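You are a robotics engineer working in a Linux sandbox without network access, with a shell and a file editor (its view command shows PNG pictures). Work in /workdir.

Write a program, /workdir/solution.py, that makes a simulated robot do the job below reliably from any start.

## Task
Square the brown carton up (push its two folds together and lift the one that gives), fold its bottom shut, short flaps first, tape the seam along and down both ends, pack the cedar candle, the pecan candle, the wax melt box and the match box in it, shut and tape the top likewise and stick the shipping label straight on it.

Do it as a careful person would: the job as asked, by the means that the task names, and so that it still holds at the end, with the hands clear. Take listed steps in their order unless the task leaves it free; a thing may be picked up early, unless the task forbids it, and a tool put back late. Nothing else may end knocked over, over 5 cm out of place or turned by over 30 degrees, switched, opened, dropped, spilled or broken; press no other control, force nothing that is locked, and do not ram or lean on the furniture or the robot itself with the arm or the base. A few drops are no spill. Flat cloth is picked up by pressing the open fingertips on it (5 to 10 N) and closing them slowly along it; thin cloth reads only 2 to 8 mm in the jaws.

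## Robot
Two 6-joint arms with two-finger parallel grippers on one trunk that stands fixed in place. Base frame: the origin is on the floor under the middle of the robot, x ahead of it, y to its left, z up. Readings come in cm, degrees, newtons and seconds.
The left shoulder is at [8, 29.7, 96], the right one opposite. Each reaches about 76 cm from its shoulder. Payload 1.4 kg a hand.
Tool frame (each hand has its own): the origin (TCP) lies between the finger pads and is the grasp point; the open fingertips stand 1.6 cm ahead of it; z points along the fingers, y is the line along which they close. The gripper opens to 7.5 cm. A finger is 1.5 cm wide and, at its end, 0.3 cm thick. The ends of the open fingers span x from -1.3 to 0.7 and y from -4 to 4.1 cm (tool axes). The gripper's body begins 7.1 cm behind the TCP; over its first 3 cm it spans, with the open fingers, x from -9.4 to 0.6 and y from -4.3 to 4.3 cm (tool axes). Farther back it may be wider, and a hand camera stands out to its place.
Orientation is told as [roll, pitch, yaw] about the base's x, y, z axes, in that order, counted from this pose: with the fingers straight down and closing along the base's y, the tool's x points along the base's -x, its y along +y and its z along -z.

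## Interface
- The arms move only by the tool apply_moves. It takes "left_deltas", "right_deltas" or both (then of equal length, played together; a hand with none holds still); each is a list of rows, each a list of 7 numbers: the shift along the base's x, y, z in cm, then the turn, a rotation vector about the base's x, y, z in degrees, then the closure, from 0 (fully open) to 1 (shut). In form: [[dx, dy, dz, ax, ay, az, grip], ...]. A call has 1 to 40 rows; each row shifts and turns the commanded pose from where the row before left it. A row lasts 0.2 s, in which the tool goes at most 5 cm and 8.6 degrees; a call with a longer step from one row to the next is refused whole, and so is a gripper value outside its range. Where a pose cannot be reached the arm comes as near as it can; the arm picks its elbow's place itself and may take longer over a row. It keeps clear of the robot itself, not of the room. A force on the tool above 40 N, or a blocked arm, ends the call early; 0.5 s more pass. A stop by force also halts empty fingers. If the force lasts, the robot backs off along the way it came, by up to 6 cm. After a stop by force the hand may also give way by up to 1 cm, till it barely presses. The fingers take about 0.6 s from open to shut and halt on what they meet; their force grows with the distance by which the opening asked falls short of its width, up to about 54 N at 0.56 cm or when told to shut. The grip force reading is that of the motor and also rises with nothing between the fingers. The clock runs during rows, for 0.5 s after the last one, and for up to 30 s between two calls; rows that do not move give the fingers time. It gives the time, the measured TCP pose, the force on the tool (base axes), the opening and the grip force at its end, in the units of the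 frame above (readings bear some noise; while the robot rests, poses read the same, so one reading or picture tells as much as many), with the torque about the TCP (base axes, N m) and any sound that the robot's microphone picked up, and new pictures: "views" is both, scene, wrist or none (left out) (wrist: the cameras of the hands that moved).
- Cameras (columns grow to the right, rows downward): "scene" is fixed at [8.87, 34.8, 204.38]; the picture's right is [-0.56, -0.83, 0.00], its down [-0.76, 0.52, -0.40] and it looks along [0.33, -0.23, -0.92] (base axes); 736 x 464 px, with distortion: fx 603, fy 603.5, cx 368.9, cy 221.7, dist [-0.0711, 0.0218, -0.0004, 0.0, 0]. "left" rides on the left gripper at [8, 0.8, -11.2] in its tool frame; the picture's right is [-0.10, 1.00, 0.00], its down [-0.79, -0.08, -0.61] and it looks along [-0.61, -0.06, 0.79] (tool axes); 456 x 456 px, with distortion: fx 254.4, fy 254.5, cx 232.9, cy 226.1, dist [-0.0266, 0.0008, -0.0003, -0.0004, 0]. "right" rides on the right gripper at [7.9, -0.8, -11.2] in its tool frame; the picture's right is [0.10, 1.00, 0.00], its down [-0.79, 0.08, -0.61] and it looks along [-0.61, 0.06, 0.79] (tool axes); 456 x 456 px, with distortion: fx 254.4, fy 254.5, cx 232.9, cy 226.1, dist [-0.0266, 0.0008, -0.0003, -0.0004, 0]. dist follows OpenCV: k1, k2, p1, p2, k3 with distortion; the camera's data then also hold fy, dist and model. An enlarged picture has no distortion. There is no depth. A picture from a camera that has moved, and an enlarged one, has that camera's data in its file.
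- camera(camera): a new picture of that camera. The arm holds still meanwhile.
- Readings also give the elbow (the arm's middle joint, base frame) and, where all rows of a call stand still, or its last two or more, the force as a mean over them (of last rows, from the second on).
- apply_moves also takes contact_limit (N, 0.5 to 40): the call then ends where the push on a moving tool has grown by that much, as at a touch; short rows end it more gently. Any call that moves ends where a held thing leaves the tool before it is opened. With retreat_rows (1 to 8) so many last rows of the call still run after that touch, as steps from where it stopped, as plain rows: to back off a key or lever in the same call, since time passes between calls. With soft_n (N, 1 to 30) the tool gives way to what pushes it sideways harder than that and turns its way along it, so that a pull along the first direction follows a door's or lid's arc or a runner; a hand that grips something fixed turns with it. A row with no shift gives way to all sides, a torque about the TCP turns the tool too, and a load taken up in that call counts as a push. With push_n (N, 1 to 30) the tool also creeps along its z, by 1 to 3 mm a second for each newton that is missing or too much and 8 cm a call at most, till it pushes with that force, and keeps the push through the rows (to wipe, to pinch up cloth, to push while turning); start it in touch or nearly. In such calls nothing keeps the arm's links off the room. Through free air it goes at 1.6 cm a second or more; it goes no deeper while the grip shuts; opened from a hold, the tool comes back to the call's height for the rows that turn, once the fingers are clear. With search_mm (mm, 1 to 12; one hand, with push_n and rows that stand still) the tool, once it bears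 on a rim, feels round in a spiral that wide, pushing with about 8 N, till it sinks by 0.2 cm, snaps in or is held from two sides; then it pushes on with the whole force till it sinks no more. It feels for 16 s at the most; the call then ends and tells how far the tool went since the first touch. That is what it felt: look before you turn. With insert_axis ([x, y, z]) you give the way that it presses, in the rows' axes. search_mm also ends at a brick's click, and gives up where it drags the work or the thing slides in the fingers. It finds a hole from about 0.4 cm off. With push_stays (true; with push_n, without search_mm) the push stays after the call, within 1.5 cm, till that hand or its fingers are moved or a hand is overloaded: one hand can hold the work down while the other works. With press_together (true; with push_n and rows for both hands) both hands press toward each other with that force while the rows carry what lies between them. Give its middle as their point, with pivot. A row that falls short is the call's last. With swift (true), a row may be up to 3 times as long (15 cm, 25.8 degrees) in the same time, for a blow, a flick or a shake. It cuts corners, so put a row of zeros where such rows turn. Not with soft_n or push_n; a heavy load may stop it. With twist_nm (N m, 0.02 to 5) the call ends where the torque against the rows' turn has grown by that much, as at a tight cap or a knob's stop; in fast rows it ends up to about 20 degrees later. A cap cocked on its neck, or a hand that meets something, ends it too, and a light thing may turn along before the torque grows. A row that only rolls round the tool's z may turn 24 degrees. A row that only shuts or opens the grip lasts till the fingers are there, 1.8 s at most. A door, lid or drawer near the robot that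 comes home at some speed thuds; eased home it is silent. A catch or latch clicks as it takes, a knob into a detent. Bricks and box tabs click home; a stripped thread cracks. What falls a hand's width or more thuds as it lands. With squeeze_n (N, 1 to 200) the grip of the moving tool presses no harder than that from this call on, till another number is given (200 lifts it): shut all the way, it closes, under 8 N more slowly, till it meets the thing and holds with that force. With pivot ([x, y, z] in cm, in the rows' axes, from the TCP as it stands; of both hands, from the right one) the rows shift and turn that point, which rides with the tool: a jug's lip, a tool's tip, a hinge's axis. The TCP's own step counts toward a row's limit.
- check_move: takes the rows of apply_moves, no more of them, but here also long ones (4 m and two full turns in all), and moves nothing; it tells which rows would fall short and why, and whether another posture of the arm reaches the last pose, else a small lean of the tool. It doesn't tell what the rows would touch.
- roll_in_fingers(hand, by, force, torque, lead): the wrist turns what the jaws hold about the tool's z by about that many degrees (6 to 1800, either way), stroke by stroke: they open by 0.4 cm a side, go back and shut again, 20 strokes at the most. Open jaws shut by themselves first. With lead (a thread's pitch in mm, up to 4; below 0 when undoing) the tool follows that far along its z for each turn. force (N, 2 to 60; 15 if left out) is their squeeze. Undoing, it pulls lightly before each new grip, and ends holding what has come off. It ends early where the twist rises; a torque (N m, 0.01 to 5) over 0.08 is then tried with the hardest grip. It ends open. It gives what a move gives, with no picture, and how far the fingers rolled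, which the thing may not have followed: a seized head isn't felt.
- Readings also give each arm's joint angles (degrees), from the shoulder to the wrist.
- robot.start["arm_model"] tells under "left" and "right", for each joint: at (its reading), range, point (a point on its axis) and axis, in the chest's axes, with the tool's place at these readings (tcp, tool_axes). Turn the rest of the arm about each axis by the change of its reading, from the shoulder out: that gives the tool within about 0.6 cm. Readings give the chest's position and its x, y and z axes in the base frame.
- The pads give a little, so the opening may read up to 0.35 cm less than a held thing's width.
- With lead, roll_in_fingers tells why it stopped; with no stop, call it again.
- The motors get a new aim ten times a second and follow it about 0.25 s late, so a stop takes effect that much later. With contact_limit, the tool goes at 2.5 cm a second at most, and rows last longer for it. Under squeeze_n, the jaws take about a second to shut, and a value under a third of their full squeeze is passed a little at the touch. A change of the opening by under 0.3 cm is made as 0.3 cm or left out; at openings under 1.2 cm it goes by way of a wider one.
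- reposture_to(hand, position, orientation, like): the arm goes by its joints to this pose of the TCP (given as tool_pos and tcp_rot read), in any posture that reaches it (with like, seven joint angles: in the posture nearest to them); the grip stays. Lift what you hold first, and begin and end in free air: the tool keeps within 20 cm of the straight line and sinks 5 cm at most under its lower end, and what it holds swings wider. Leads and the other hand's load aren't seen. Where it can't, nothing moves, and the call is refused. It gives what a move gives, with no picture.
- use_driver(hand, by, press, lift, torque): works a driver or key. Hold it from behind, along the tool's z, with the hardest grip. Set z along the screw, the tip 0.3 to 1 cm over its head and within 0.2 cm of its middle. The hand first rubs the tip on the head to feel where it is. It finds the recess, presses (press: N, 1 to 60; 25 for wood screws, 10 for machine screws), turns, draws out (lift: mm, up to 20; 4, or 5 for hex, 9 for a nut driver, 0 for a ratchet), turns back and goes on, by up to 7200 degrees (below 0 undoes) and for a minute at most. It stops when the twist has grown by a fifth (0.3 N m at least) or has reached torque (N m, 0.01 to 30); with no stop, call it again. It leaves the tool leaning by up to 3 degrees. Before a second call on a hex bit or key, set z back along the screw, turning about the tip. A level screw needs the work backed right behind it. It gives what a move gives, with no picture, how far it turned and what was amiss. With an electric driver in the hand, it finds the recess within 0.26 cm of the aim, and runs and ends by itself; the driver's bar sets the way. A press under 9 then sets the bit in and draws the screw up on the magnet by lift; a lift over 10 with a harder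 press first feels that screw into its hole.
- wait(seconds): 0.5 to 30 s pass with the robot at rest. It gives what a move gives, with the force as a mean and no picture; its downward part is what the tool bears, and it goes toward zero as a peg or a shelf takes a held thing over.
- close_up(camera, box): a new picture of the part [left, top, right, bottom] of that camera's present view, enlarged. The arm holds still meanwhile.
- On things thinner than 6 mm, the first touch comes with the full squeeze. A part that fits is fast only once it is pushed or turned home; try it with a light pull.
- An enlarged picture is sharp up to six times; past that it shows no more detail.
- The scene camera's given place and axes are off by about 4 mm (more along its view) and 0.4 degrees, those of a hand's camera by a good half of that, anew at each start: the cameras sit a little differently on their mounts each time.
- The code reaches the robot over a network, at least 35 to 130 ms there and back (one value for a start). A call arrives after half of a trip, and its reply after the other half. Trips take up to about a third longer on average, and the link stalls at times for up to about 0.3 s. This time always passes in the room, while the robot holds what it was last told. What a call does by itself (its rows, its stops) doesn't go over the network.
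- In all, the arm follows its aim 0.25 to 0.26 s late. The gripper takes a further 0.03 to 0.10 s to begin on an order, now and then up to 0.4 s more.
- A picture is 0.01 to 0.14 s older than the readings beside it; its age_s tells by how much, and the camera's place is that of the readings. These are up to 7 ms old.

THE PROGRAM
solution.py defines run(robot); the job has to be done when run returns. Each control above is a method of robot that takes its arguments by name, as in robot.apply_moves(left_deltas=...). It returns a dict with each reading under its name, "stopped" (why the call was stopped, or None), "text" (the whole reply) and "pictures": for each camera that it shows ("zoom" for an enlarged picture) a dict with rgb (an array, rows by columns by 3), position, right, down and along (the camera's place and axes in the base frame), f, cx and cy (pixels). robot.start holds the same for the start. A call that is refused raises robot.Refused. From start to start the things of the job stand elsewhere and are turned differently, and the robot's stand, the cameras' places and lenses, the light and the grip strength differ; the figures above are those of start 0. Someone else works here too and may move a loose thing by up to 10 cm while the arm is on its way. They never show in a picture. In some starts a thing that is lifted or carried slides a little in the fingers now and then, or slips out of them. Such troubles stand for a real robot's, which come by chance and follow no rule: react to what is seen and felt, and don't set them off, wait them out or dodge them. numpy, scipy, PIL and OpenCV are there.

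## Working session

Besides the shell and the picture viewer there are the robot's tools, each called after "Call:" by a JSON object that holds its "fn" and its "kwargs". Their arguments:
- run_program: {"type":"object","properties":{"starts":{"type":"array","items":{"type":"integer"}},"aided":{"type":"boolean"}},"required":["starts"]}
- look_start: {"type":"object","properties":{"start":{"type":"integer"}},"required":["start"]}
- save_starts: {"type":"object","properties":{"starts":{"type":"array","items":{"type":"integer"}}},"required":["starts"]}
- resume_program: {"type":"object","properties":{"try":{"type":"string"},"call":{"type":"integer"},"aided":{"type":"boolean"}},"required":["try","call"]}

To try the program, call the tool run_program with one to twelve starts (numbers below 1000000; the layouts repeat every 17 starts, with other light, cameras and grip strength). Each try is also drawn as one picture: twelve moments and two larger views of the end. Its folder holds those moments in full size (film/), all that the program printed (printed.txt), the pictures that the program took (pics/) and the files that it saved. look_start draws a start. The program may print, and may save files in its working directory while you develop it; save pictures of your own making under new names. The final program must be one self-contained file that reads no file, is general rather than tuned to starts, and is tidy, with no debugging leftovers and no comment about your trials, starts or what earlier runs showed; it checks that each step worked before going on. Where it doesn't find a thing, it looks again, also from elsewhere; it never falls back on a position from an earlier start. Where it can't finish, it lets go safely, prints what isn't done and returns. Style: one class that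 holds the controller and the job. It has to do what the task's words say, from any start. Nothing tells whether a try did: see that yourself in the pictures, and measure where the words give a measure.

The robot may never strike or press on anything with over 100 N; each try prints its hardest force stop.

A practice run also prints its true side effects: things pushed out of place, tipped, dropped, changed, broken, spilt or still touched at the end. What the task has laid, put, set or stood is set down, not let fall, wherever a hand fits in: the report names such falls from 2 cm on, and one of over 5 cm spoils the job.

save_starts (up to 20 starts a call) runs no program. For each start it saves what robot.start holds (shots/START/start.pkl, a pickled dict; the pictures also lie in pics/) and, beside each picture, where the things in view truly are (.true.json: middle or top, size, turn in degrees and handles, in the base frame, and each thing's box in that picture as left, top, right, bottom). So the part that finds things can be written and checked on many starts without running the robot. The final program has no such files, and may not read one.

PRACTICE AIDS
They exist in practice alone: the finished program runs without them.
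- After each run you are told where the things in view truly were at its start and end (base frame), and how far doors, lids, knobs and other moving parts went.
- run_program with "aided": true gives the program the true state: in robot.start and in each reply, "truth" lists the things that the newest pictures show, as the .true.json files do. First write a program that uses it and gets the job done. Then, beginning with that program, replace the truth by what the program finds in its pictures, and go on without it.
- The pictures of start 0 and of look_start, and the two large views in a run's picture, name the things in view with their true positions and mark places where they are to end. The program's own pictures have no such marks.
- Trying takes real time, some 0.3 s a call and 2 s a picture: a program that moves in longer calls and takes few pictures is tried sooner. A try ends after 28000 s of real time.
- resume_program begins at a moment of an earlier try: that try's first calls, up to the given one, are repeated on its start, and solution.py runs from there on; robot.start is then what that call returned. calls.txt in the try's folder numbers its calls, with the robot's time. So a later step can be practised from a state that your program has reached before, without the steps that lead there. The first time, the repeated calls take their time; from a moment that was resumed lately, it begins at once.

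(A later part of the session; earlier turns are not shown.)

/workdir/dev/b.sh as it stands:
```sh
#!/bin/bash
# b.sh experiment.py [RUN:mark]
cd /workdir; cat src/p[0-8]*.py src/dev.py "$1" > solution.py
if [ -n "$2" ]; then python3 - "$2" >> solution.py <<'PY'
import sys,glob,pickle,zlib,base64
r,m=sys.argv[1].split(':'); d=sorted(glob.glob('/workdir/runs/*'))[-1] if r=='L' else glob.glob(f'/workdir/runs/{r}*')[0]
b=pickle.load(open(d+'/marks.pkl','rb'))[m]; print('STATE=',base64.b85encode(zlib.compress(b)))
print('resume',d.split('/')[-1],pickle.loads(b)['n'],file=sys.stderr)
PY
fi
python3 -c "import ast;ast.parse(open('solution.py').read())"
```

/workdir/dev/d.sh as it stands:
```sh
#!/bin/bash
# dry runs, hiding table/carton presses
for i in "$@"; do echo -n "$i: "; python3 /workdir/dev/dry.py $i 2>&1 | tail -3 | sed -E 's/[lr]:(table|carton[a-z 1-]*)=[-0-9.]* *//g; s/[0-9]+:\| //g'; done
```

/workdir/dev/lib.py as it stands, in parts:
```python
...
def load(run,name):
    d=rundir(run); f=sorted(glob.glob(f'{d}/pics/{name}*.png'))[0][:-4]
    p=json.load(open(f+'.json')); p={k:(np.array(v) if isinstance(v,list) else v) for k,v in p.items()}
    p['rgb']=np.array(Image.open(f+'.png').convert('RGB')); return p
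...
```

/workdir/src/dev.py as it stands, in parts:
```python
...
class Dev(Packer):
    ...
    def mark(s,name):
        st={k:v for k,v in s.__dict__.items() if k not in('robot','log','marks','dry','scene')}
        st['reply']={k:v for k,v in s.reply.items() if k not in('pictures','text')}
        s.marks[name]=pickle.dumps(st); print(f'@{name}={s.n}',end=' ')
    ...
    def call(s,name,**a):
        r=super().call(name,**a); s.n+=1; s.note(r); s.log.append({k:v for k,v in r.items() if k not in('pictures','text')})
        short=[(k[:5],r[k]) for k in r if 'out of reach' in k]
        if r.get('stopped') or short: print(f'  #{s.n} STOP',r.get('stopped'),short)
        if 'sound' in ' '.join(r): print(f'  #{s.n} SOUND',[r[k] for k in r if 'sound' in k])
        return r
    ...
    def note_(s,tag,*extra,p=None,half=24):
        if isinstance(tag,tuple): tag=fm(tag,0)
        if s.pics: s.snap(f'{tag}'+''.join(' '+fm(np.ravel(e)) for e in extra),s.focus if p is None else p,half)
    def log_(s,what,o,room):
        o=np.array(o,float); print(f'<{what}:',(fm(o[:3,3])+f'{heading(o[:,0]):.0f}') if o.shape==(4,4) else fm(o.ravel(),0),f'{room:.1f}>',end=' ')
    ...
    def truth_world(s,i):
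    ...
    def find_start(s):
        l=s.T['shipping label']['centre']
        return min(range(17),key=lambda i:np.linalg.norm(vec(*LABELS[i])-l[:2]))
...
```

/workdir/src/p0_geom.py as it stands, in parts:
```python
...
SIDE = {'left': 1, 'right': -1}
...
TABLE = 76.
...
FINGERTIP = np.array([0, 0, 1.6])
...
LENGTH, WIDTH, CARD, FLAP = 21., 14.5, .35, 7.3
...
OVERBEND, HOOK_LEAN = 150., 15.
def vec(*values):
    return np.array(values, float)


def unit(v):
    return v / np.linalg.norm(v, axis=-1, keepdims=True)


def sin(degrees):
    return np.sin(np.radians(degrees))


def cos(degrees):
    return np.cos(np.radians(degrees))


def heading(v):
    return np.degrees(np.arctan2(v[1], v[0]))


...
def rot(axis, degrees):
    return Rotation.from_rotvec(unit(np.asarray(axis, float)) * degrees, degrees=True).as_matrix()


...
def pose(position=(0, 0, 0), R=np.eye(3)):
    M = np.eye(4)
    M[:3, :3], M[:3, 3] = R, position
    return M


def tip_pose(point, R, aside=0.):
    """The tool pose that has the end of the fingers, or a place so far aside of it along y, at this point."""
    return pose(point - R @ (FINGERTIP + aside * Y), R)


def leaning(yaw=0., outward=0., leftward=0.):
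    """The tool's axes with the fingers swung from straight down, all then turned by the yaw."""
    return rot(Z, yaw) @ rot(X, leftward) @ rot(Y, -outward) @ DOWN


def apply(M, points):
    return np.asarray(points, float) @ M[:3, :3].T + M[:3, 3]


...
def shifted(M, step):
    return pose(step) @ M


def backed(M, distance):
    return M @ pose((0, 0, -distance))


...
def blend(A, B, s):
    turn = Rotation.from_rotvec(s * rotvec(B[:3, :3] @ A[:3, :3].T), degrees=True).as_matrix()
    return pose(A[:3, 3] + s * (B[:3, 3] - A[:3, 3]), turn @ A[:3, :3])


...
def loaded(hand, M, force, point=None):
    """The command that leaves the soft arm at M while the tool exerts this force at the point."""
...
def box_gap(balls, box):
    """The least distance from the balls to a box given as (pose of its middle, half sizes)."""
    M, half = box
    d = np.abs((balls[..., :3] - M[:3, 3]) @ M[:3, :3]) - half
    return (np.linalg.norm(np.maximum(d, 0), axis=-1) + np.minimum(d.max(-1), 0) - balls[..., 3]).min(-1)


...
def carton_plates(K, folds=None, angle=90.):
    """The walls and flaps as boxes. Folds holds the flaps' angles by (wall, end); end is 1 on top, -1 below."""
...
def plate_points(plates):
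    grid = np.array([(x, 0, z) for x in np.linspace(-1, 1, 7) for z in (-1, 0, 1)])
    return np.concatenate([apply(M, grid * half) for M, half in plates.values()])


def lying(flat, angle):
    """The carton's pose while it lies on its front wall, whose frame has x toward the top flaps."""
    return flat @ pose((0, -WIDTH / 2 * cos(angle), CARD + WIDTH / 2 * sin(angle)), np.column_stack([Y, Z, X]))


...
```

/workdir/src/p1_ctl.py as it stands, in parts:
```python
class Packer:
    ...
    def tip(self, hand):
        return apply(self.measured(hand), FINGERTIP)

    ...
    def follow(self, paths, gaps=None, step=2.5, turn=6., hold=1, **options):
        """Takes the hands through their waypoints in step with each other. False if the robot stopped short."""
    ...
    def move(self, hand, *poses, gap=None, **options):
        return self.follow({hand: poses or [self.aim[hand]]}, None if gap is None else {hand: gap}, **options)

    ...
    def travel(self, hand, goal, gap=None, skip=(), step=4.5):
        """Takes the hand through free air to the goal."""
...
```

Call:
{"fn": "run_program", "kwargs": {"starts": [5,8,10], "aided": true}}

```text
start 5: the program ran to its end; ended at 52 s after 39 calls; force stops 1, the hardest at 40 N; side effects: none; picture: runs/026_start5/film.png
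truly, at the start (base frame, cm): brown carton middle [46.2, 3.0, 76.2], turned -92.0 degrees; cedar candle middle [62.0, 29.4, 78.3], turned -91.0 degrees; brown carton inside top [41.7, 3.2, 83.6], turned -92.0 degrees; pecan candle middle [54.0, 20.6, 78.3], turned -91.0 degrees; wax melt box middle [62.0, 20.4, 77.8], turned -91.0 degrees; match box middle [54.0, 29.7, 77.5], turned -91.0 degrees; shipping label middle [49.3, -35.9, 83.5], turned -118.0 degrees; brown carton back bottom flap middle [36.8, -11.1, 77.1], turned to 0.0 degrees (shut 90.0, open 0.0); brown carton back wall middle [45.6, -11.5, 77.1], turned to 178.0 degrees (shut 90.0, open 0.0); brown carton front bottom flap middle [37.5, 3.4, 76.2], turned to 0.0 degrees (shut 90.0, open 0.0); brown carton left bottom flap middle [38.0, 6.6, 76.8], turned to 0.0 degrees (shut 90.0, open 0.0); brown carton left wall middle [46.3, 6.3, 76.8], turned to 2.0 degrees (shut 90.0, open 0.0); brown carton back top flap middle [54.3, -11.8, 77.1], turned to 0.0 degrees (shut 90.0, open 0.0); brown carton front top flap middle [55.0, 2.6, 76.2], turned to 0.0 degrees (shut 90.0, open 0.0); brown carton left top flap middle [54.7, 5.9, 76.8], turned to 0.0 degrees (shut 90.0, open 0.0); teal t-shirt middle [49.1, 63.9, 79.1], its own corners (two of the hem, then the upper outer ends) [[45.9, 62.8, 76.9], [48.5, 62.2, 76.1], [54.9, 55.3, 76.1], [46.4, 73.9, 76.2]], the middle of its top edge [53.4, 65.6, 76.2], 21% lying open
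truly, at the end (base frame, cm): brown carton middle [46.9, 0.6, 76.2], turned -92.0 degrees; cedar candle middle [62.0, 29.4, 78.3], turned -91.0 degrees; brown carton inside top [42.4, 0.7, 83.6], turned -92.0 degrees; pecan candle middle [54.0, 20.6, 78.3], turned -91.0 degrees; wax melt box middle [62.0, 20.4, 77.8], turned -91.0 degrees; match box middle [54.0, 29.7, 77.5], turned -91.0 degrees; shipping label middle [49.3, -35.9, 83.5], turned -118.0 degrees; brown carton left bottom flap middle [38.6, 4.1, 76.8], turned to 0.4 degrees (shut 90.0, open 0.0); brown carton front bottom flap middle [38.1, 0.9, 76.2], turned to 0.0 degrees (shut 90.0, open 0.0); brown carton left wall middle [47.0, 3.8, 76.8], turned to 2.0 degrees (shut 90.0, open 0.0); brown carton back wall middle [46.4, -13.9, 77.1], turned to 178.0 degrees (shut 90.0, open 0.0); brown carton back bottom flap middle [37.6, -13.6, 77.1], turned to 0.0 degrees (shut 90.0, open 0.0); brown carton back top flap middle [55.1, -14.2, 77.1], turned to 0.0 degrees (shut 90.0, open 0.0); brown carton left top flap middle [55.3, 3.6, 76.8], turned to 0.0 degrees (shut 90.0, open 0.0); order tray middle [57.9, 25.0, 76.6], turned -91.0 degrees; brown carton front top flap middle [55.6, 0.3, 76.2], turned to 0.0 degrees (shut 90.0, open 0.0)
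truly, parts that move: brown carton back bottom flap turns from 90 (shut) to 0 (open) degrees: 0 at the start, 0 to 0 on the way, 0 at the end; brown carton back wall turns from 90 (shut) to 0 (open) degrees: 178 at the start, 178 to 178 on the way, 178 at the end; brown carton front bottom flap turns from 90 (shut) to 0 (open) degrees: 0 at the start, 0 to 0 on the way, 0 at the end; brown carton left bottom flap turns from 90 (shut) to 0 (open) degrees: 0 at the start, 0 to 0.4 on the way, 0.4 at the end; brown carton left wall turns from 90 (shut) to 0 (open) degrees: 2 at the start, 2 to 2 on the way, 2 at the end; brown carton back top flap turns from 90 (shut) to 0 (open) degrees: 0 at the start, 0 to 0 on the way, 0 at the end; brown carton front top flap turns from 90 (shut) to 0 (open) degrees: 0 at the start, 0 to 0 on the way, 0 at the end; brown carton left top flap turns from 90 (shut) to 0 (open) degrees: 0 at the start, 0 to 0 on the way, 0 at the end
<open the carton: [45.0 -7.5 76.0]-1 2.9> <reach the folds: [-2 0] 2.2> #5 floor [0.1 0.6] |l [44.5 15.5 76.1] F[-2 2 8] |r [43.0 -22.3 76.6] F[-2 2 9] w=2 K[45.9 -4.3 76.8] x88/0.03 z[1.00 0.04 0.00]
#7 [0 6 2] [34.4] |l [44.3 15.3 76.1] F[-1 8 12] |r [42.8 -19.0 78.3] F[0 0 -2] w=2 K[46.0 -3.7 76.7] x87/-0.01 z[1.00 0.05 0.00]
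  #8 STOP stopped in row 5 (left hand): the force on the tool passed its limit at 40 N (the readings are from after the stop); the commanded pose is now the measured one []
#9 [0 16 2] [31.3] |l [44.1 14.3 76.4] F[0 0 0] |r [42.9 -16.8 78.9] F[1 0 0] w=2 K[46.1 -4.5 76.7] x88/-0.01 z[1.00 0.04 0.00]
#11 [0 20 2] [20.4] |l [39.8 8.2 77.1] F[0 1 2] |r [43.1 -11.7 80.0] F[0 1 -1] w=2 K[46.1 -7.0 76.7] x95/-0.01 z[1.00 0.09 0.00]
#13 [0 24 2] [17.0] |l [38.9 6.6 77.6] F[-1 1 1] |r [43.0 -9.6 80.7] F[-3 -1 -1] w=2 K[46.1 -7.0 76.7] x95/-0.01 z[1.00 0.09 0.00]
#15 [0 28 2] [13.9] |l [38.1 5.3 78.5] F[-1 0 0] |r [42.6 -7.6 81.5] F[0 0 -2] w=2 K[46.1 -7.0 76.7] x95/-0.01 z[1.00 0.09 0.00]
#17 [14 18] [19.9] |l [39.3 7.6 77.0] F[-1 -1 2] |r [42.9 -11.6 80.7] F[0 -1 -2] w=2 K[46.1 -6.9 76.7] x95/-0.01 z[1.00 0.08 0.00]
#19 [30 14] [21.9] |l [39.7 8.3 76.9] F[0 -3 4] |r [43.4 -12.3 83.3] F[1 0 -1] w=2 K[46.2 -6.5 76.7] x94/-0.01 z[1.00 0.07 0.00]
#21 [90 5] [21.1] |l [42.8 2.2 78.0] F[-2 2 1] |r [42.2 -15.4 89.6] F[-2 -2 0] w=2 K[46.6 -6.7 76.7] x88/-0.01 z[1.00 0.03 0.00]
#24 rest |l [42.8 2.2 78.0] F[-3 1 1] |r [42.5 -23.3 93.3] F[0 0 -2] w=2 K[46.6 -6.7 76.7] x88/-0.01 z[1.00 0.03 0.00]
@raised=24 #27 [50 -2 1] |l [43.0 3.5 77.3] F[-2 0 2] |r [44.7 -25.2 87.7] F[0 -1 1] g7.5 w=2 K[46.6 -6.7 76.7] x88/-0.01 z[1.00 0.03 0.00]
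#29 [75 4 3] |l [42.6 2.5 77.6] F[-1 1 0] |r [44.0 -16.9 89.9] F[-2 -1 -1] g7.5 w=2 K[46.6 -6.7 76.7] x88/-0.01 z[1.00 0.03 0.00]
#31 [108 3 9] |l [42.5 2.9 77.6] F[0 0 3] |r [42.4 -10.8 87.5] F[-3 -2 1] g7.5 w=2 K[46.6 -6.7 76.7] x88/-0.01 z[1.00 0.03 0.00]
#34 left off |l [37.8 14.4 87.3] F[1 -1 0] |r [41.8 -10.9 86.4] F[-2 0 0] g7.5 w=2 K[46.6 -6.7 76.7] x88/-0.01 z[1.00 0.03 0.00]
#36 bent |l [37.8 14.4 87.3] F[2 0 0] |r [43.0 -6.9 81.5] F[-1 0 2] g7.5 w=2 K[46.6 -6.7 76.7] x88/-0.01 z[1.00 0.03 0.00]
#39 off |l [37.8 14.4 87.3] F[1 0 0] |r [44.7 -17.9 95.6] F[-1 0 -2] g7.5 w=2 K[46.6 -6.7 76.7] x88/-0.01 z[1.00 0.03 0.00]
@open=39

start 8: the program ran to its end; ended at 49 s after 39 calls; force stops 0; side effects: none; picture: runs/026_start8/film.png
truly, at the start (base frame, cm): brown carton middle [39.0, -0.2, 76.2], turned -97.0 degrees; cedar candle middle [31.1, 27.8, 78.3], turned -11.0 degrees; brown carton inside top [34.6, 0.3, 83.6], turned -97.0 degrees; pecan candle middle [38.5, 18.4, 78.3], turned -11.0 degrees; wax melt box middle [40.0, 26.3, 77.8], turned -11.0 degrees; match box middle [29.5, 19.9, 77.5], turned -11.0 degrees; shipping label middle [34.3, -35.1, 83.5], turned -109.0 degrees; label feeder middle [36.7, -36.0, 79.7], turned -109.0 degrees; order tray middle [34.8, 23.0, 76.6], turned -11.0 degrees; brown carton left bottom flap middle [31.1, 4.1, 76.8], turned to 0.0 degrees (shut 90.0, open 0.0); brown carton left wall middle [39.4, 3.0, 76.8], turned to 2.0 degrees (shut 90.0, open 0.0); brown carton front bottom flap middle [30.3, 0.9, 76.2], turned to 0.0 degrees (shut 90.0, open 0.0); red tape gun middle [40.5, 42.6, 78.9], turned 1.0 degrees; brown carton left top flap middle [47.7, 2.0, 76.8], turned to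 0.0 degrees (shut 90.0, open 0.0); brown carton right bottom flap middle [28.5, -16.8, 76.4], turned to -0.0 degrees (shut 90.0, open 0.0); brown carton front top flap middle [47.7, -1.3, 76.2], turned to 0.0 degrees (shut 90.0, open 0.0)
truly, at the end (base frame, cm): brown carton middle [39.4, -3.9, 76.2], turned -95.0 degrees; cedar candle middle [31.1, 27.8, 78.3], turned -11.0 degrees; brown carton inside top [35.0, -3.5, 83.6], turned -95.0 degrees; pecan candle middle [38.5, 18.4, 78.3], turned -11.0 degrees; wax melt box middle [40.0, 26.3, 77.8], turned -11.0 degrees; match box middle [29.5, 19.9, 77.5], turned -11.0 degrees; shipping label middle [34.3, -35.1, 83.5], turned -109.0 degrees; order tray middle [34.8, 23.0, 76.6], turned -11.0 degrees; brown carton back wall middle [38.2, -17.9, 79.9], turned to 166.7 degrees (shut 90.0, open 0.0); brown carton left bottom flap middle [31.4, 0.3, 78.2], turned to 0.0 degrees (shut 90.0, open 0.0); brown carton left wall middle [39.7, -0.4, 78.2], turned to 13.3 degrees (shut 90.0, open 0.0); brown carton back bottom flap middle [29.5, -17.2, 79.9], turned to 0.0 degrees (shut 90.0, open 0.0); brown carton back top flap middle [47.0, -18.7, 79.9], turned to 0.0 degrees (shut 90.0, open 0.0); brown carton right bottom flap middle [29.6, -20.7, 77.8], turned to -0.1 degrees (shut 90.0, open 0.0); brown carton right top flap middle [46.3, -22.1, 77.8], turned to -0.1 degrees (shut 90.0, open 0.0); brown carton left top flap middle [48.0, -1.1, 78.2], turned to 0.0 degrees (shut 90.0, open 0.0)
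truly, parts that move: brown carton left bottom flap turns from 90 (shut) to 0 (open) degrees: 0 at the start, 0 to 0 on the way, 0 at the end; brown carton left wall turns from 90 (shut) to 0 (open) degrees: 2 at the start, 2 to 75.7 on the way, 13.3 at the end; brown carton front bottom flap turns from 90 (shut) to 0 (open) degrees: 0 at the start, 0 to 1.1 on the way, 0.9 at the end; brown carton left top flap turns from 90 (shut) to 0 (open) degrees: 0 at the start, 0 to 0 on the way, 0 at the end; brown carton right bottom flap turns from 90 (shut) to 0 (open) degrees: -0 at the start, -0.1 to -0 on the way, -0.1 at the end; brown carton front top flap turns from 90 (shut) to 0 (open) degrees: 0 at the start, 0 to 1.3 on the way, 0.9 at the end; brown carton back wall turns from 90 (shut) to 0 (open) degrees: 178 at the start, 104.3 to 178 on the way, 166.7 at the end; brown carton right wall turns from 90 (shut) to 0 (open) degrees: 2 at the start, 2 to 75.7 on the way, 13.3 at the end
<open the carton: [39.0 -7.5 76.0]0 2.7> <reach the folds: [2 0] -0.0> #5 floor [0.1 0.0] |l [43.3 11.2 76.1] F[0 1 4] |r [38.6 -26.0 76.0] F[1 1 8] w=2 K[38.1 -7.3 76.6] x83/0.01 z[0.99 -0.12 0.02]
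#7 [0 6 2] [34.7] |l [43.2 10.9 75.9] F[1 4 8] |r [38.7 -23.5 77.3] F[-1 -1 -1] w=2 K[37.9 -5.5 77.2] x84/-0.03 z[0.99 -0.10 0.01]
#9 [0 16 2] [34.0] |l [43.2 10.5 76.1] F[2 14 9] |r [38.8 -23.2 77.5] F[-1 -12 -1] w=2 K[37.9 -5.5 77.3] x84/-0.04 z[0.99 -0.10 0.01]
#11 [0 20 2] [33.7] |l [43.2 10.3 76.1] F[3 18 10] |r [38.8 -23.1 77.5] F[0 -14 0] w=2 K[37.9 -5.5 77.3] x84/-0.04 z[0.99 -0.10 0.01]
#13 [0 24 2] [33.5] |l [43.2 10.2 76.1] F[0 20 8] |r [38.8 -23.0 77.5] F[-2 -18 0] w=2 K[37.9 -5.5 77.3] x84/-0.04 z[0.99 -0.10 0.01]
#15 [0 28 2] [33.1] |l [43.2 10.0 76.2] F[3 24 8] |r [38.9 -22.8 77.5] F[-2 -22 2] w=8 K[37.9 -5.5 77.4] x84/0.00 z[0.99 -0.10 0.01]
#17 [14 18] [33.7] |l [43.2 10.4 76.1] F[-2 16 10] |r [38.9 -22.9 78.4] F[-2 -13 -1] w=11 K[38.0 -5.4 77.8] x84/0.01 z[0.99 -0.10 0.01]
#19 [30 14] [33.2] |l [43.2 10.5 76.1] F[4 13 11] |r [38.7 -21.8 82.1] F[0 -12 1] w=27 K[37.9 -4.8 79.6] x84/0.00 z[0.99 -0.11 0.00]
#21 [90 5] [27.2] |l [43.1 6.4 77.0] F[1 11 8] |r [41.4 -17.6 89.8] F[1 -2 5] w=76 K[39.0 -4.7 83.5] x88/0.01 z[1.00 0.04 0.00]
#24 rest |l [42.2 2.3 78.1] F[0 1 1] |r [40.3 -25.7 92.4] F[0 0 -1] w=33 K[38.2 -13.2 80.5] x88/-0.00 z[1.00 0.03 0.02]
@raised=24 #27 [50 -2 1] |l [42.0 3.4 77.1] F[1 0 1] |r [39.1 -25.1 86.7] F[-1 0 1] g7.5 w=33 K[38.2 -13.1 80.5] x88/-0.01 z[1.00 0.03 0.00]
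#29 [75 4 3] |l [41.8 2.4 77.5] F[0 0 0] |r [38.2 -17.1 88.8] F[1 -1 -2] g7.5 w=33 K[38.2 -13.2 80.5] x88/-0.00 z[1.00 0.03 0.01]
#31 [108 3 9] |l [41.8 2.7 77.8] F[0 0 1] |r [36.8 -11.1 87.2] F[-2 0 1] g7.5 w=33 K[38.1 -13.9 80.7] x88/-0.02 z[1.00 0.04 0.00]
#34 left off |l [36.9 14.0 87.4] F[2 0 0] |r [36.2 -11.3 86.1] F[-1 -1 0] g7.5 w=33 K[38.1 -13.9 80.7] x88/-0.02 z[1.00 0.04 0.01]
#36 bent |l [36.9 14.0 87.4] F[2 -2 -1] |r [37.2 -7.0 81.0] F[0 -1 2] g7.5 w=13 K[38.8 -10.9 78.0] x85/0.00 z[1.00 0.09 0.01]
#39 off |l [36.9 14.0 87.4] F[2 -1 -1] |r [38.9 -17.8 95.1] F[0 0 -1] g7.5 w=13 K[38.8 -10.8 78.1] x85/0.01 z[1.00 0.08 0.00]
@open=39

start 10: the program ran to its end; ended at 52 s after 39 calls; force stops 0; side effects: none; picture: runs/026_start10/film.png
truly, at the start (base frame, cm): cedar candle middle [59.3, 21.6, 78.3], turned 171.0 degrees; brown carton inside top [44.4, 3.2, 83.6], turned -86.0 degrees; pecan candle middle [51.6, 30.6, 78.3], turned 171.0 degrees; wax melt box middle [50.4, 22.7, 77.8], turned 171.0 degrees; match box middle [60.7, 29.5, 77.5], turned 171.0 degrees; shipping label middle [50.9, -29.9, 83.5], turned -87.0 degrees; brown carton left bottom flap middle [40.3, 6.2, 76.8], turned to 0.0 degrees (shut 90.0, open 0.0); brown carton front bottom flap middle [40.1, 2.9, 76.2], turned to 0.0 degrees (shut 90.0, open 0.0); order tray middle [55.5, 26.2, 76.6], turned 171.0 degrees; brown carton left wall middle [48.6, 6.8, 76.8], turned to 2.0 degrees (shut 90.0, open 0.0); label feeder middle [53.5, -29.8, 79.7], turned -87.0 degrees; brown carton left top flap middle [57.0, 7.4, 76.8], turned to 0.0 degrees (shut 90.0, open 0.0); red tape gun middle [54.9, 45.6, 78.9], turned 7.0 degrees; brown carton right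 bottom flap middle [41.8, -14.7, 76.4], turned to -0.0 degrees (shut 90.0, open 0.0); brown carton front top flap middle [57.6, 4.2, 76.2], turned to 0.0 degrees (shut 90.0, open 0.0); brown carton back bottom flap middle [41.2, -11.5, 77.1], turned to 0.0 degrees (shut 90.0, open 0.0)
truly, at the end (base frame, cm): brown carton middle [45.1, 0.8, 76.2], turned -87.0 degrees; cedar candle middle [59.3, 21.6, 78.3], turned 171.0 degrees; brown carton inside top [40.6, 0.6, 83.6], turned -87.0 degrees; pecan candle middle [51.6, 30.6, 78.3], turned 171.0 degrees; wax melt box middle [50.4, 22.7, 77.8], turned 171.0 degrees; match box middle [60.7, 29.5, 77.5], turned 171.0 degrees; shipping label middle [50.9, -29.9, 83.5], turned -87.0 degrees; brown carton back wall middle [45.8, -12.9, 81.2], turned to 161.6 degrees (shut 90.0, open 0.0); brown carton back bottom flap middle [37.0, -13.4, 81.2], turned to 0.0 degrees (shut 90.0, open 0.0); brown carton left bottom flap middle [36.5, 4.0, 78.8], turned to -0.0 degrees (shut 90.0, open 0.0); brown carton left wall middle [44.9, 4.5, 78.8], turned to 18.4 degrees (shut 90.0, open 0.0); brown carton right bottom flap middle [37.6, -17.1, 78.5], turned to -0.0 degrees (shut 90.0, open 0.0); brown carton back top flap middle [54.5, -12.5, 81.2], turned to 0.0 degrees (shut 90.0, open 0.0); brown carton front bottom flap middle [36.3, 0.3, 76.2], turned to 1.0 degrees (shut 90.0, open 0.0); brown carton left top flap middle [53.2, 4.9, 78.8], turned to 0.0 degrees (shut 90.0, open 0.0); order tray middle [55.5, 26.2, 76.6], turned 171.0 degrees
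truly, parts that move: brown carton left bottom flap turns from 90 (shut) to 0 (open) degrees: 0 at the start, 0 to 0 on the way, -0 at the end; brown carton front bottom flap turns from 90 (shut) to 0 (open) degrees: 0 at the start, 0 to 1.3 on the way, 1 at the end; brown carton left wall turns from 90 (shut) to 0 (open) degrees: 2 at the start, 2 to 96.9 on the way, 18.4 at the end; brown carton left top flap turns from 90 (shut) to 0 (open) degrees: 0 at the start, 0 to 0 on the way, 0 at the end; brown carton right bottom flap turns from 90 (shut) to 0 (open) degrees: -0 at the start, -0 to -0 on the way, -0 at the end; brown carton front top flap turns from 90 (shut) to 0 (open) degrees: 0 at the start, 0 to 0.2 on the way, 0.2 at the end; brown carton back bottom flap turns from 90 (shut) to 0 (open) degrees: 0 at the start, 0 to 0 on the way, 0 at the end; brown carton back wall turns from 90 (shut) to 0 (open) degrees: 178 at the start, 83.1 to 178 on the way, 161.6 at the end
<open the carton: [43.0 -4.5 76.0]0 2.8> <reach the folds: [0 2] 0.3> #5 floor [0.5 -0.1] |l [48.4 15.4 76.5] F[-1 1 6] |r [51.0 -22.2 75.9] F[0 0 4] w=2 K[49.4 -3.7 76.8] x94/0.04 z[1.00 0.07 0.02]
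#7 [0 6 2] [35.4] |l [48.2 15.3 76.5] F[1 3 6] |r [50.0 -20.1 76.7] F[0 -5 -1] w=2 K[49.0 -2.1 77.0] x92/-0.01 z[1.00 0.04 0.02]
#9 [0 16 2] [34.6] |l [48.1 14.9 76.6] F[0 12 5] |r [50.0 -19.6 77.1] F[1 -14 0] w=2 K[49.0 -2.0 77.3] x93/-0.02 z[1.00 0.05 0.02]
#11 [0 20 2] [34.3] |l [48.1 14.8 76.7] F[-1 16 6] |r [49.9 -19.5 77.2] F[2 -17 1] w=2 K[49.0 -1.9 77.4] x93/-0.02 z[1.00 0.04 0.01]
#13 [0 24 2] [34.0] |l [48.1 14.6 76.7] F[1 20 9] |r [49.9 -19.3 77.3] F[2 -23 0] w=2 K[49.0 -2.0 77.3] x93/-0.03 z[1.00 0.05 0.02]
#15 [0 28 2] [33.6] |l [48.1 14.5 76.7] F[0 22 5] |r [49.8 -19.1 77.3] F[0 -26 2] w=7 K[49.0 -1.9 77.3] x93/0.01 z[1.00 0.05 0.02]
#17 [14 18] [34.3] |l [48.1 14.9 76.6] F[2 14 8] |r [50.2 -19.3 78.1] F[4 -17 0] w=10 K[49.1 -1.8 77.7] x93/0.01 z[1.00 0.05 0.02]
#19 [30 14] [33.7] |l [48.1 15.1 76.6] F[3 10 8] |r [50.1 -18.0 82.1] F[1 -15 3] w=28 K[49.0 -1.1 79.8] x93/0.01 z[1.00 0.05 0.02]
#21 [90 5] [24.5] |l [43.8 7.1 77.2] F[0 4 -2] |r [43.4 -14.2 89.3] F[1 -3 1] w=97 K[43.5 -3.1 83.8] x89/0.01 z[1.00 0.01 0.01]
#24 rest |l [43.2 5.7 77.6] F[1 0 -1] |r [46.6 -20.9 92.4] F[-1 0 -1] w=38 K[45.1 -9.8 80.9] x96/-0.00 z[0.99 0.11 0.00]
@raised=24 #27 [50 -2 1] |l [43.2 6.3 77.2] F[-2 0 1] |r [42.7 -22.0 86.8] F[-1 1 1] g7.5 w=38 K[45.1 -9.8 80.9] x96/0.00 z[0.99 0.11 0.01]
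#29 [75 4 3] |l [42.9 5.5 77.4] F[0 0 -1] |r [42.1 -14.0 89.4] F[-2 -1 -1] g7.5 w=38 K[45.1 -9.8 80.9] x96/0.00 z[0.99 0.11 0.01]
#31 [108 3 9] |l [43.0 5.7 78.4] F[0 -1 1] |r [40.6 -8.0 87.0] F[-2 -2 0] g7.5 w=41 K[45.1 -10.5 81.2] x97/-0.00 z[0.99 0.12 0.00]
#34 left off |l [38.1 17.0 87.8] F[2 -1 -1] |r [40.2 -8.2 86.0] F[-2 -1 1] g7.5 w=35 K[44.9 -10.1 81.1] x98/-0.01 z[0.99 0.14 0.05]
#36 bent |l [38.1 17.0 87.8] F[2 -1 0] |r [40.8 -4.1 80.8] F[0 0 1] g7.5 w=14 K[45.4 -6.2 78.2] x93/0.00 z[1.00 0.05 0.01]
#39 off |l [38.1 17.0 87.8] F[3 0 0] |r [42.7 -14.7 95.0] F[-2 0 -1] g7.5 w=18 K[45.4 -6.1 78.7] x93/-0.00 z[1.00 0.05 0.01]
@open=39
```

```bash
cd /workdir && python3 - <<'E'
import pickle
L=pickle.load(open('runs/025_start5/replies.pkl','rb'))
for i,r in enumerate(L[:6]):
    if 'left_tool_pos' in r: print(i+1,r['left_tool_pos'],r['left_wrist_force'],r['right_tool_pos'],r['right_wrist_force'])
E
cat > src/p3_open.py <<'E'

    # ---- squaring the carton up

    def best(self, options, score, what):
        """The option with the highest score, which is its room in cm."""
        room, choice = max(((score(option), k) for k, option in enumerate(options)))
        self.log_(what, options[choice], room)
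        if room < -1.5:
            raise RuntimeError(f'no room to {what}')
        return options[choice]

    def fold_pose(self, hand, flat, angle, along, outward, standoff=0., lean=None):
        """The pose of a shut hand at its fold of the carton, whose short walls stand at this angle."""
        if hand == 'left':
            point = (along, LENGTH / 2 + .7 + standoff, np.interp(angle, [80, 95], [0, .7]))
            usual = -np.clip(angle - 66, 27, 50)
        else:
            out, up = np.interp(angle, [0, 100, 130], [0, .7, .4]), np.interp(angle, [0, 20, 90, 130], [0, -.4, -.8, -.1])
            point = (along, -LENGTH / 2 - WIDTH * cos(angle) - standoff - out - np.interp(angle, [100, 140], [0, .8]),
                     WIDTH * sin(angle) + up)
            usual = np.interp(angle, [15, 80, 110, 140], [0, -14, -14, 5])
        return tip_pose(apply(flat, point), leaning(heading(flat[:, 0]), outward, usual if lean is None else lean))

    def opening_place(self, flat):
        """Where the carton has room to be bent over, near where it lies."""
        def room(frame):
            clear = min(box_gap(np.c_[points, 0 * points[:, 0]], box)
                        for points in (plate_points(carton_plates(lying(frame, a), angle=a)) for a in (70, OVERBEND))
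                        for name, box in self.world.items() if not name.startswith(('table', 'carton')))
            hands = [self.room(hand, [self.fold_pose(hand, frame, angle, 0, 22) for angle in angles], 0,
                               ('arm', 'table', 'carton')) for hand, angles in
                     (('left', (90, 120)), ('right', (90, 120, OVERBEND)))]
            return min(2.5, clear, *hands) - .02 * np.linalg.norm(frame[:2, 3] - self.bench[:2])
        frames = [pose((self.bench[0] + x, self.bench[1] + y, TABLE), rot(Z, yaw)) for x in (-3, 0, 3)
                  for y in (-8, -5, -2, 1) for yaw in (0, heading(flat[:, 0]) / 2)]
        return self.best(frames, room, 'open the carton')

    def meet_folds(self, flat):
        """Stands the shut fingers of both hands on the table beside the folds, and pushes the carton to the left ones."""
        def rooms(option):
            along, standoff = option
            found = {}
            for hand, entry_pose in (('left', (standoff, -24)), ('right', (.9, -15))):
                for outward in (0, 10, 20, 30):
                    entry = self.fold_pose(hand, flat, 0, along, outward, *entry_pose)
                    path = [shifted(entry, 6 * Z), entry, self.fold_pose(hand, flat, 0, along, outward, SIDE[hand] * standoff)]
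                    room = min(2.5, self.room(hand, path, 0, ('arm', 'table', 'carton'))) - .01 * abs(outward - 12)
                    found[hand] = max(found.get(hand, (-99,)), (room, outward, entry), key=lambda f: f[0])
            return found

        def score(option):
            return min(found[0] for found in rooms(option).values()) - .1 * abs(option[0]) - .2 * abs(option[1] - 1.2)

        along, standoff = self.best(list(itertools.product((-2.5, 0, 2.5), (.6, 1.2, 2, 3))), score, 'reach the folds')
        found = rooms((along, standoff))
        for hand, (_, _, entry) in found.items():
            self.travel(hand, shifted(entry, 6 * Z), gap=0)
        self.follow({hand: [shifted(entry, -1.2 * Z)] for hand, (_, _, entry) in found.items()}, step=1.5, hold=2)
        floor = {hand: self.tip(hand)[2] - TABLE for hand in SIDE}
        stand = lambda hand, frame: shifted(self.fold_pose(hand, frame, 0, along, found[hand][1]), floor[hand] * Z)
        flat = shifted(flat, flat[:3, 1] * ((self.tip('left') - apply(stand('left', flat), FINGERTIP)) @ flat[:3, 1]))
        self.move('right', shifted(found['right'][2], (floor['right'] + .3) * Z), step=1)
        self.follow({'left': [loaded('left', stand('left', flat), -4 * flat[:3, 1] - 8 * Z)],
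                     'right': [loaded('right', shifted(stand('right', flat), .3 * Z), 8 * flat[:3, 1])]}, step=.7, hold=2)
        self.note_('met', list(floor.values()))
        return flat, along, floor, {hand: found[hand][1] for hand in SIDE}

    def square_up(self, flat, goal):
        """Pushes the folds together, lifts the right one, and bends the carton so far over that it springs back square."""
        flat, along, floor, outward = self.meet_folds(flat)

        def pushing(angle, push, steep=None, slid=0., lift=0., hold=None, drag=0.):
            frame = blend(flat, goal, slid)
            poses = {hand: shifted(self.fold_pose(hand, frame, angle, along, outward[hand] + slid * (22 - outward[hand])),
                                   floor[hand] * Z) for hand in SIDE}
            poses['right'] = shifted(poses['right'], lift * Z)
            if steep is None:
                line = apply(poses['left'], FINGERTIP) - apply(poses['right'], FINGERTIP)
                steep = -np.degrees(np.arcsin(unit(line)[2]))
            across = frame[:3, 1]
            stay = np.interp(angle, [75, 90], [6, 0])
            hold = push * cos(steep) if hold is None else hold
            way = drag * unit(goal[:3, 3] - flat[:3, 3])
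            return (loaded('left', poses['left'], way - hold * across - stay * Z),
                    loaded('right', poses['right'], push * (across * cos(steep) - Z * sin(steep))))

        def run(*states, **options):
            self.follow(dict(zip(SIDE, zip(*states))), **options)

        run(pushing(0, 7, lift=2.2), pushing(0, 30, lift=2.2), step=.8, turn=2, hold=3)
        self.note_('30N')
        run(pushing(14, 19), pushing(30, 14), step=.7, turn=2)
        self.note_('30', np.linalg.norm(self.tip('left') - self.tip('right')))
        run(*(pushing(angle, push) for angle, push in ((45, 11), (60, 8.5), (75, 7), (85, 6), (95, 5.5))), step=1, turn=3)
        self.note_('95')
        run(pushing(95, 5.5, slid=.05, drag=2.5), pushing(95, 5.5, slid=1, drag=2.5), step=1, turn=3)
        self.note_('slid')
        run(pushing(105, 6, 45, 1), pushing(115, 7, 55, 1, hold=2), pushing(122, 8, 62, 1, hold=0), step=1, turn=3)
        self.note_('122')
        self.move('left', backed(self.aim['left'], 14))
        self.note_('left off')
        bend = lambda *states: self.move('right', *(pushing(*state, 1)[1] for state in states), step=1, turn=3, hold=3)
        bend((135, 8, 70), (OVERBEND, 7, 76))
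        self.note_('bent')
        self.mark('bent')
        bend((135, 4, 70), (120, 2, 62), (105, 0, 50), (90, -1, 20), (70, -2, 0))
        self.note_('back')
        self.move('right', shifted(self.aim['right'], 6 * Z - 3 * goal[:3, 1]))
        self.note_('off')
E
cat > dev/e13.py <<'E'
def experiment(c):
    c.truth_world(c.find_start()); F=c.flat()
    c.world['carton']=(F@pose((0,-7.2,.6)),vec(12.4,17.8,.6))
    goal=c.opening_place(F); c.focus=goal[:3,3]+8*Z
    c.square_up(F,goal); c.mark('open')
    c.call('wait',seconds=20); c.note_('later')
E
dev/b.sh dev/e13.py; dev/d.sh 5 10
```

```text
1 [45.46, 6.17, 84.83] [-2.7, 2.1, -0.1] [31.02, -11.23, 97.62] [-1.2, 0.3, -0.1]
2 [45.46, 6.17, 84.83] [-2.8, 2.8, -0.2] [45.39, -13.63, 85.11] [0.4, 1.7, 1.0]
3 [44.77, 6.62, 78.71] [-1.0, -0.1, 7.8] [43.92, -14.26, 78.58] [-1.1, 0.6, 8.3]
4 [44.95, 6.66, 78.69] [-4.2, 2.2, 8.9] [45.2, -14.24, 78.71] [-7.1, -1.0, 9.7]
5 [47.05, 6.07, 83.55] [-1.0, -0.8, -0.7] [48.94, -13.88, 83.85] [-2.4, -0.6, -0.7]
5: 18:(27 calls)
10: 2:r:feeder=0.2 | 3:r:feeder=-0.0 | 4:r:feeder=0.2 | 5:r:feeder=0.4 l:item wax melt box=-0.7 l:tray=-0.3 | 8:l:item wax melt box=-0.4 l:tray=-0.1 | 12:l:item wax melt box=0.5 r:j3=-6.9 r:j2=-7.0 | 14:r:j3=-7.0 r:j2=-7.0 | 18:(27 calls)
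```

```bash
cd /workdir && python3 - <<'E'
s=open('src/p3_open.py').read()
s=s.replace("""            poses = {hand: shifted(self.fold_pose(hand, frame, angle, along, outward[hand] + slid * (22 - outward[hand])),
                                   floor[hand] * Z) for hand in SIDE}
""","""            leans = {'left': np.interp(slid, [0, 1], [outward['left'], 22]),
                     'right': np.interp(angle, [15, 75], [outward['right'], 30])}
            poses = {hand: shifted(self.fold_pose(hand, frame, angle, along, leans[hand]), floor[hand] * Z)
                     for hand in SIDE}
""").replace("self.fold_pose(hand, frame, angle, 0, 22) for angle","self.fold_pose(hand, frame, angle, 0, 26 - 4 * SIDE[hand]) for angle")
open('src/p3_open.py','w').write(s)
E
dev/b.sh dev/e13.py; dev/d.sh 5 10 2 4
```

```text
5: 18:(27 calls)
10: 2:r:feeder=0.2 | 3:r:feeder=-0.0 | 4:r:feeder=0.2 | 5:r:feeder=0.4 l:item wax melt box=-0.7 l:tray=-0.3 | 8:l:item wax melt box=-0.4 l:tray=-0.1 | 12:l:item wax melt box=0.5 | 18:(27 calls)
2: 3:l:item pecan candle=-1.4 l:tray=-0.4 r:feeder=0.5 | 5:l:item pecan candle=-2.3 l:tray=-1.5 l:item wax melt box=-1.2 | 8:l:item pecan candle=-2.3 l:item wax melt box=-1.0 l:tray=-1.2 | 10:l:item pecan candle=0.5 | 12:l:item pecan candle=-2.0 l:item wax melt box=-0.4 l:tray=-0.6 | 14:l:item pecan candle=0.2 | 18:(27 calls)
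4: 3:l:item pecan candle=0.2 | 5:l:item pecan candle=-1.6 l:item wax melt box=-1.3 l:tray=-0.6 | 8:l:item pecan candle=-1.3 l:item wax melt box=-1.1 l:tray=-0.0 | 12:l:item pecan candle=-0.7 l:item wax melt box=-0.6 l:tray=0.5 r:j2=-7.0 | 14:r:j2=-7.0 | 18:(27 calls)
```

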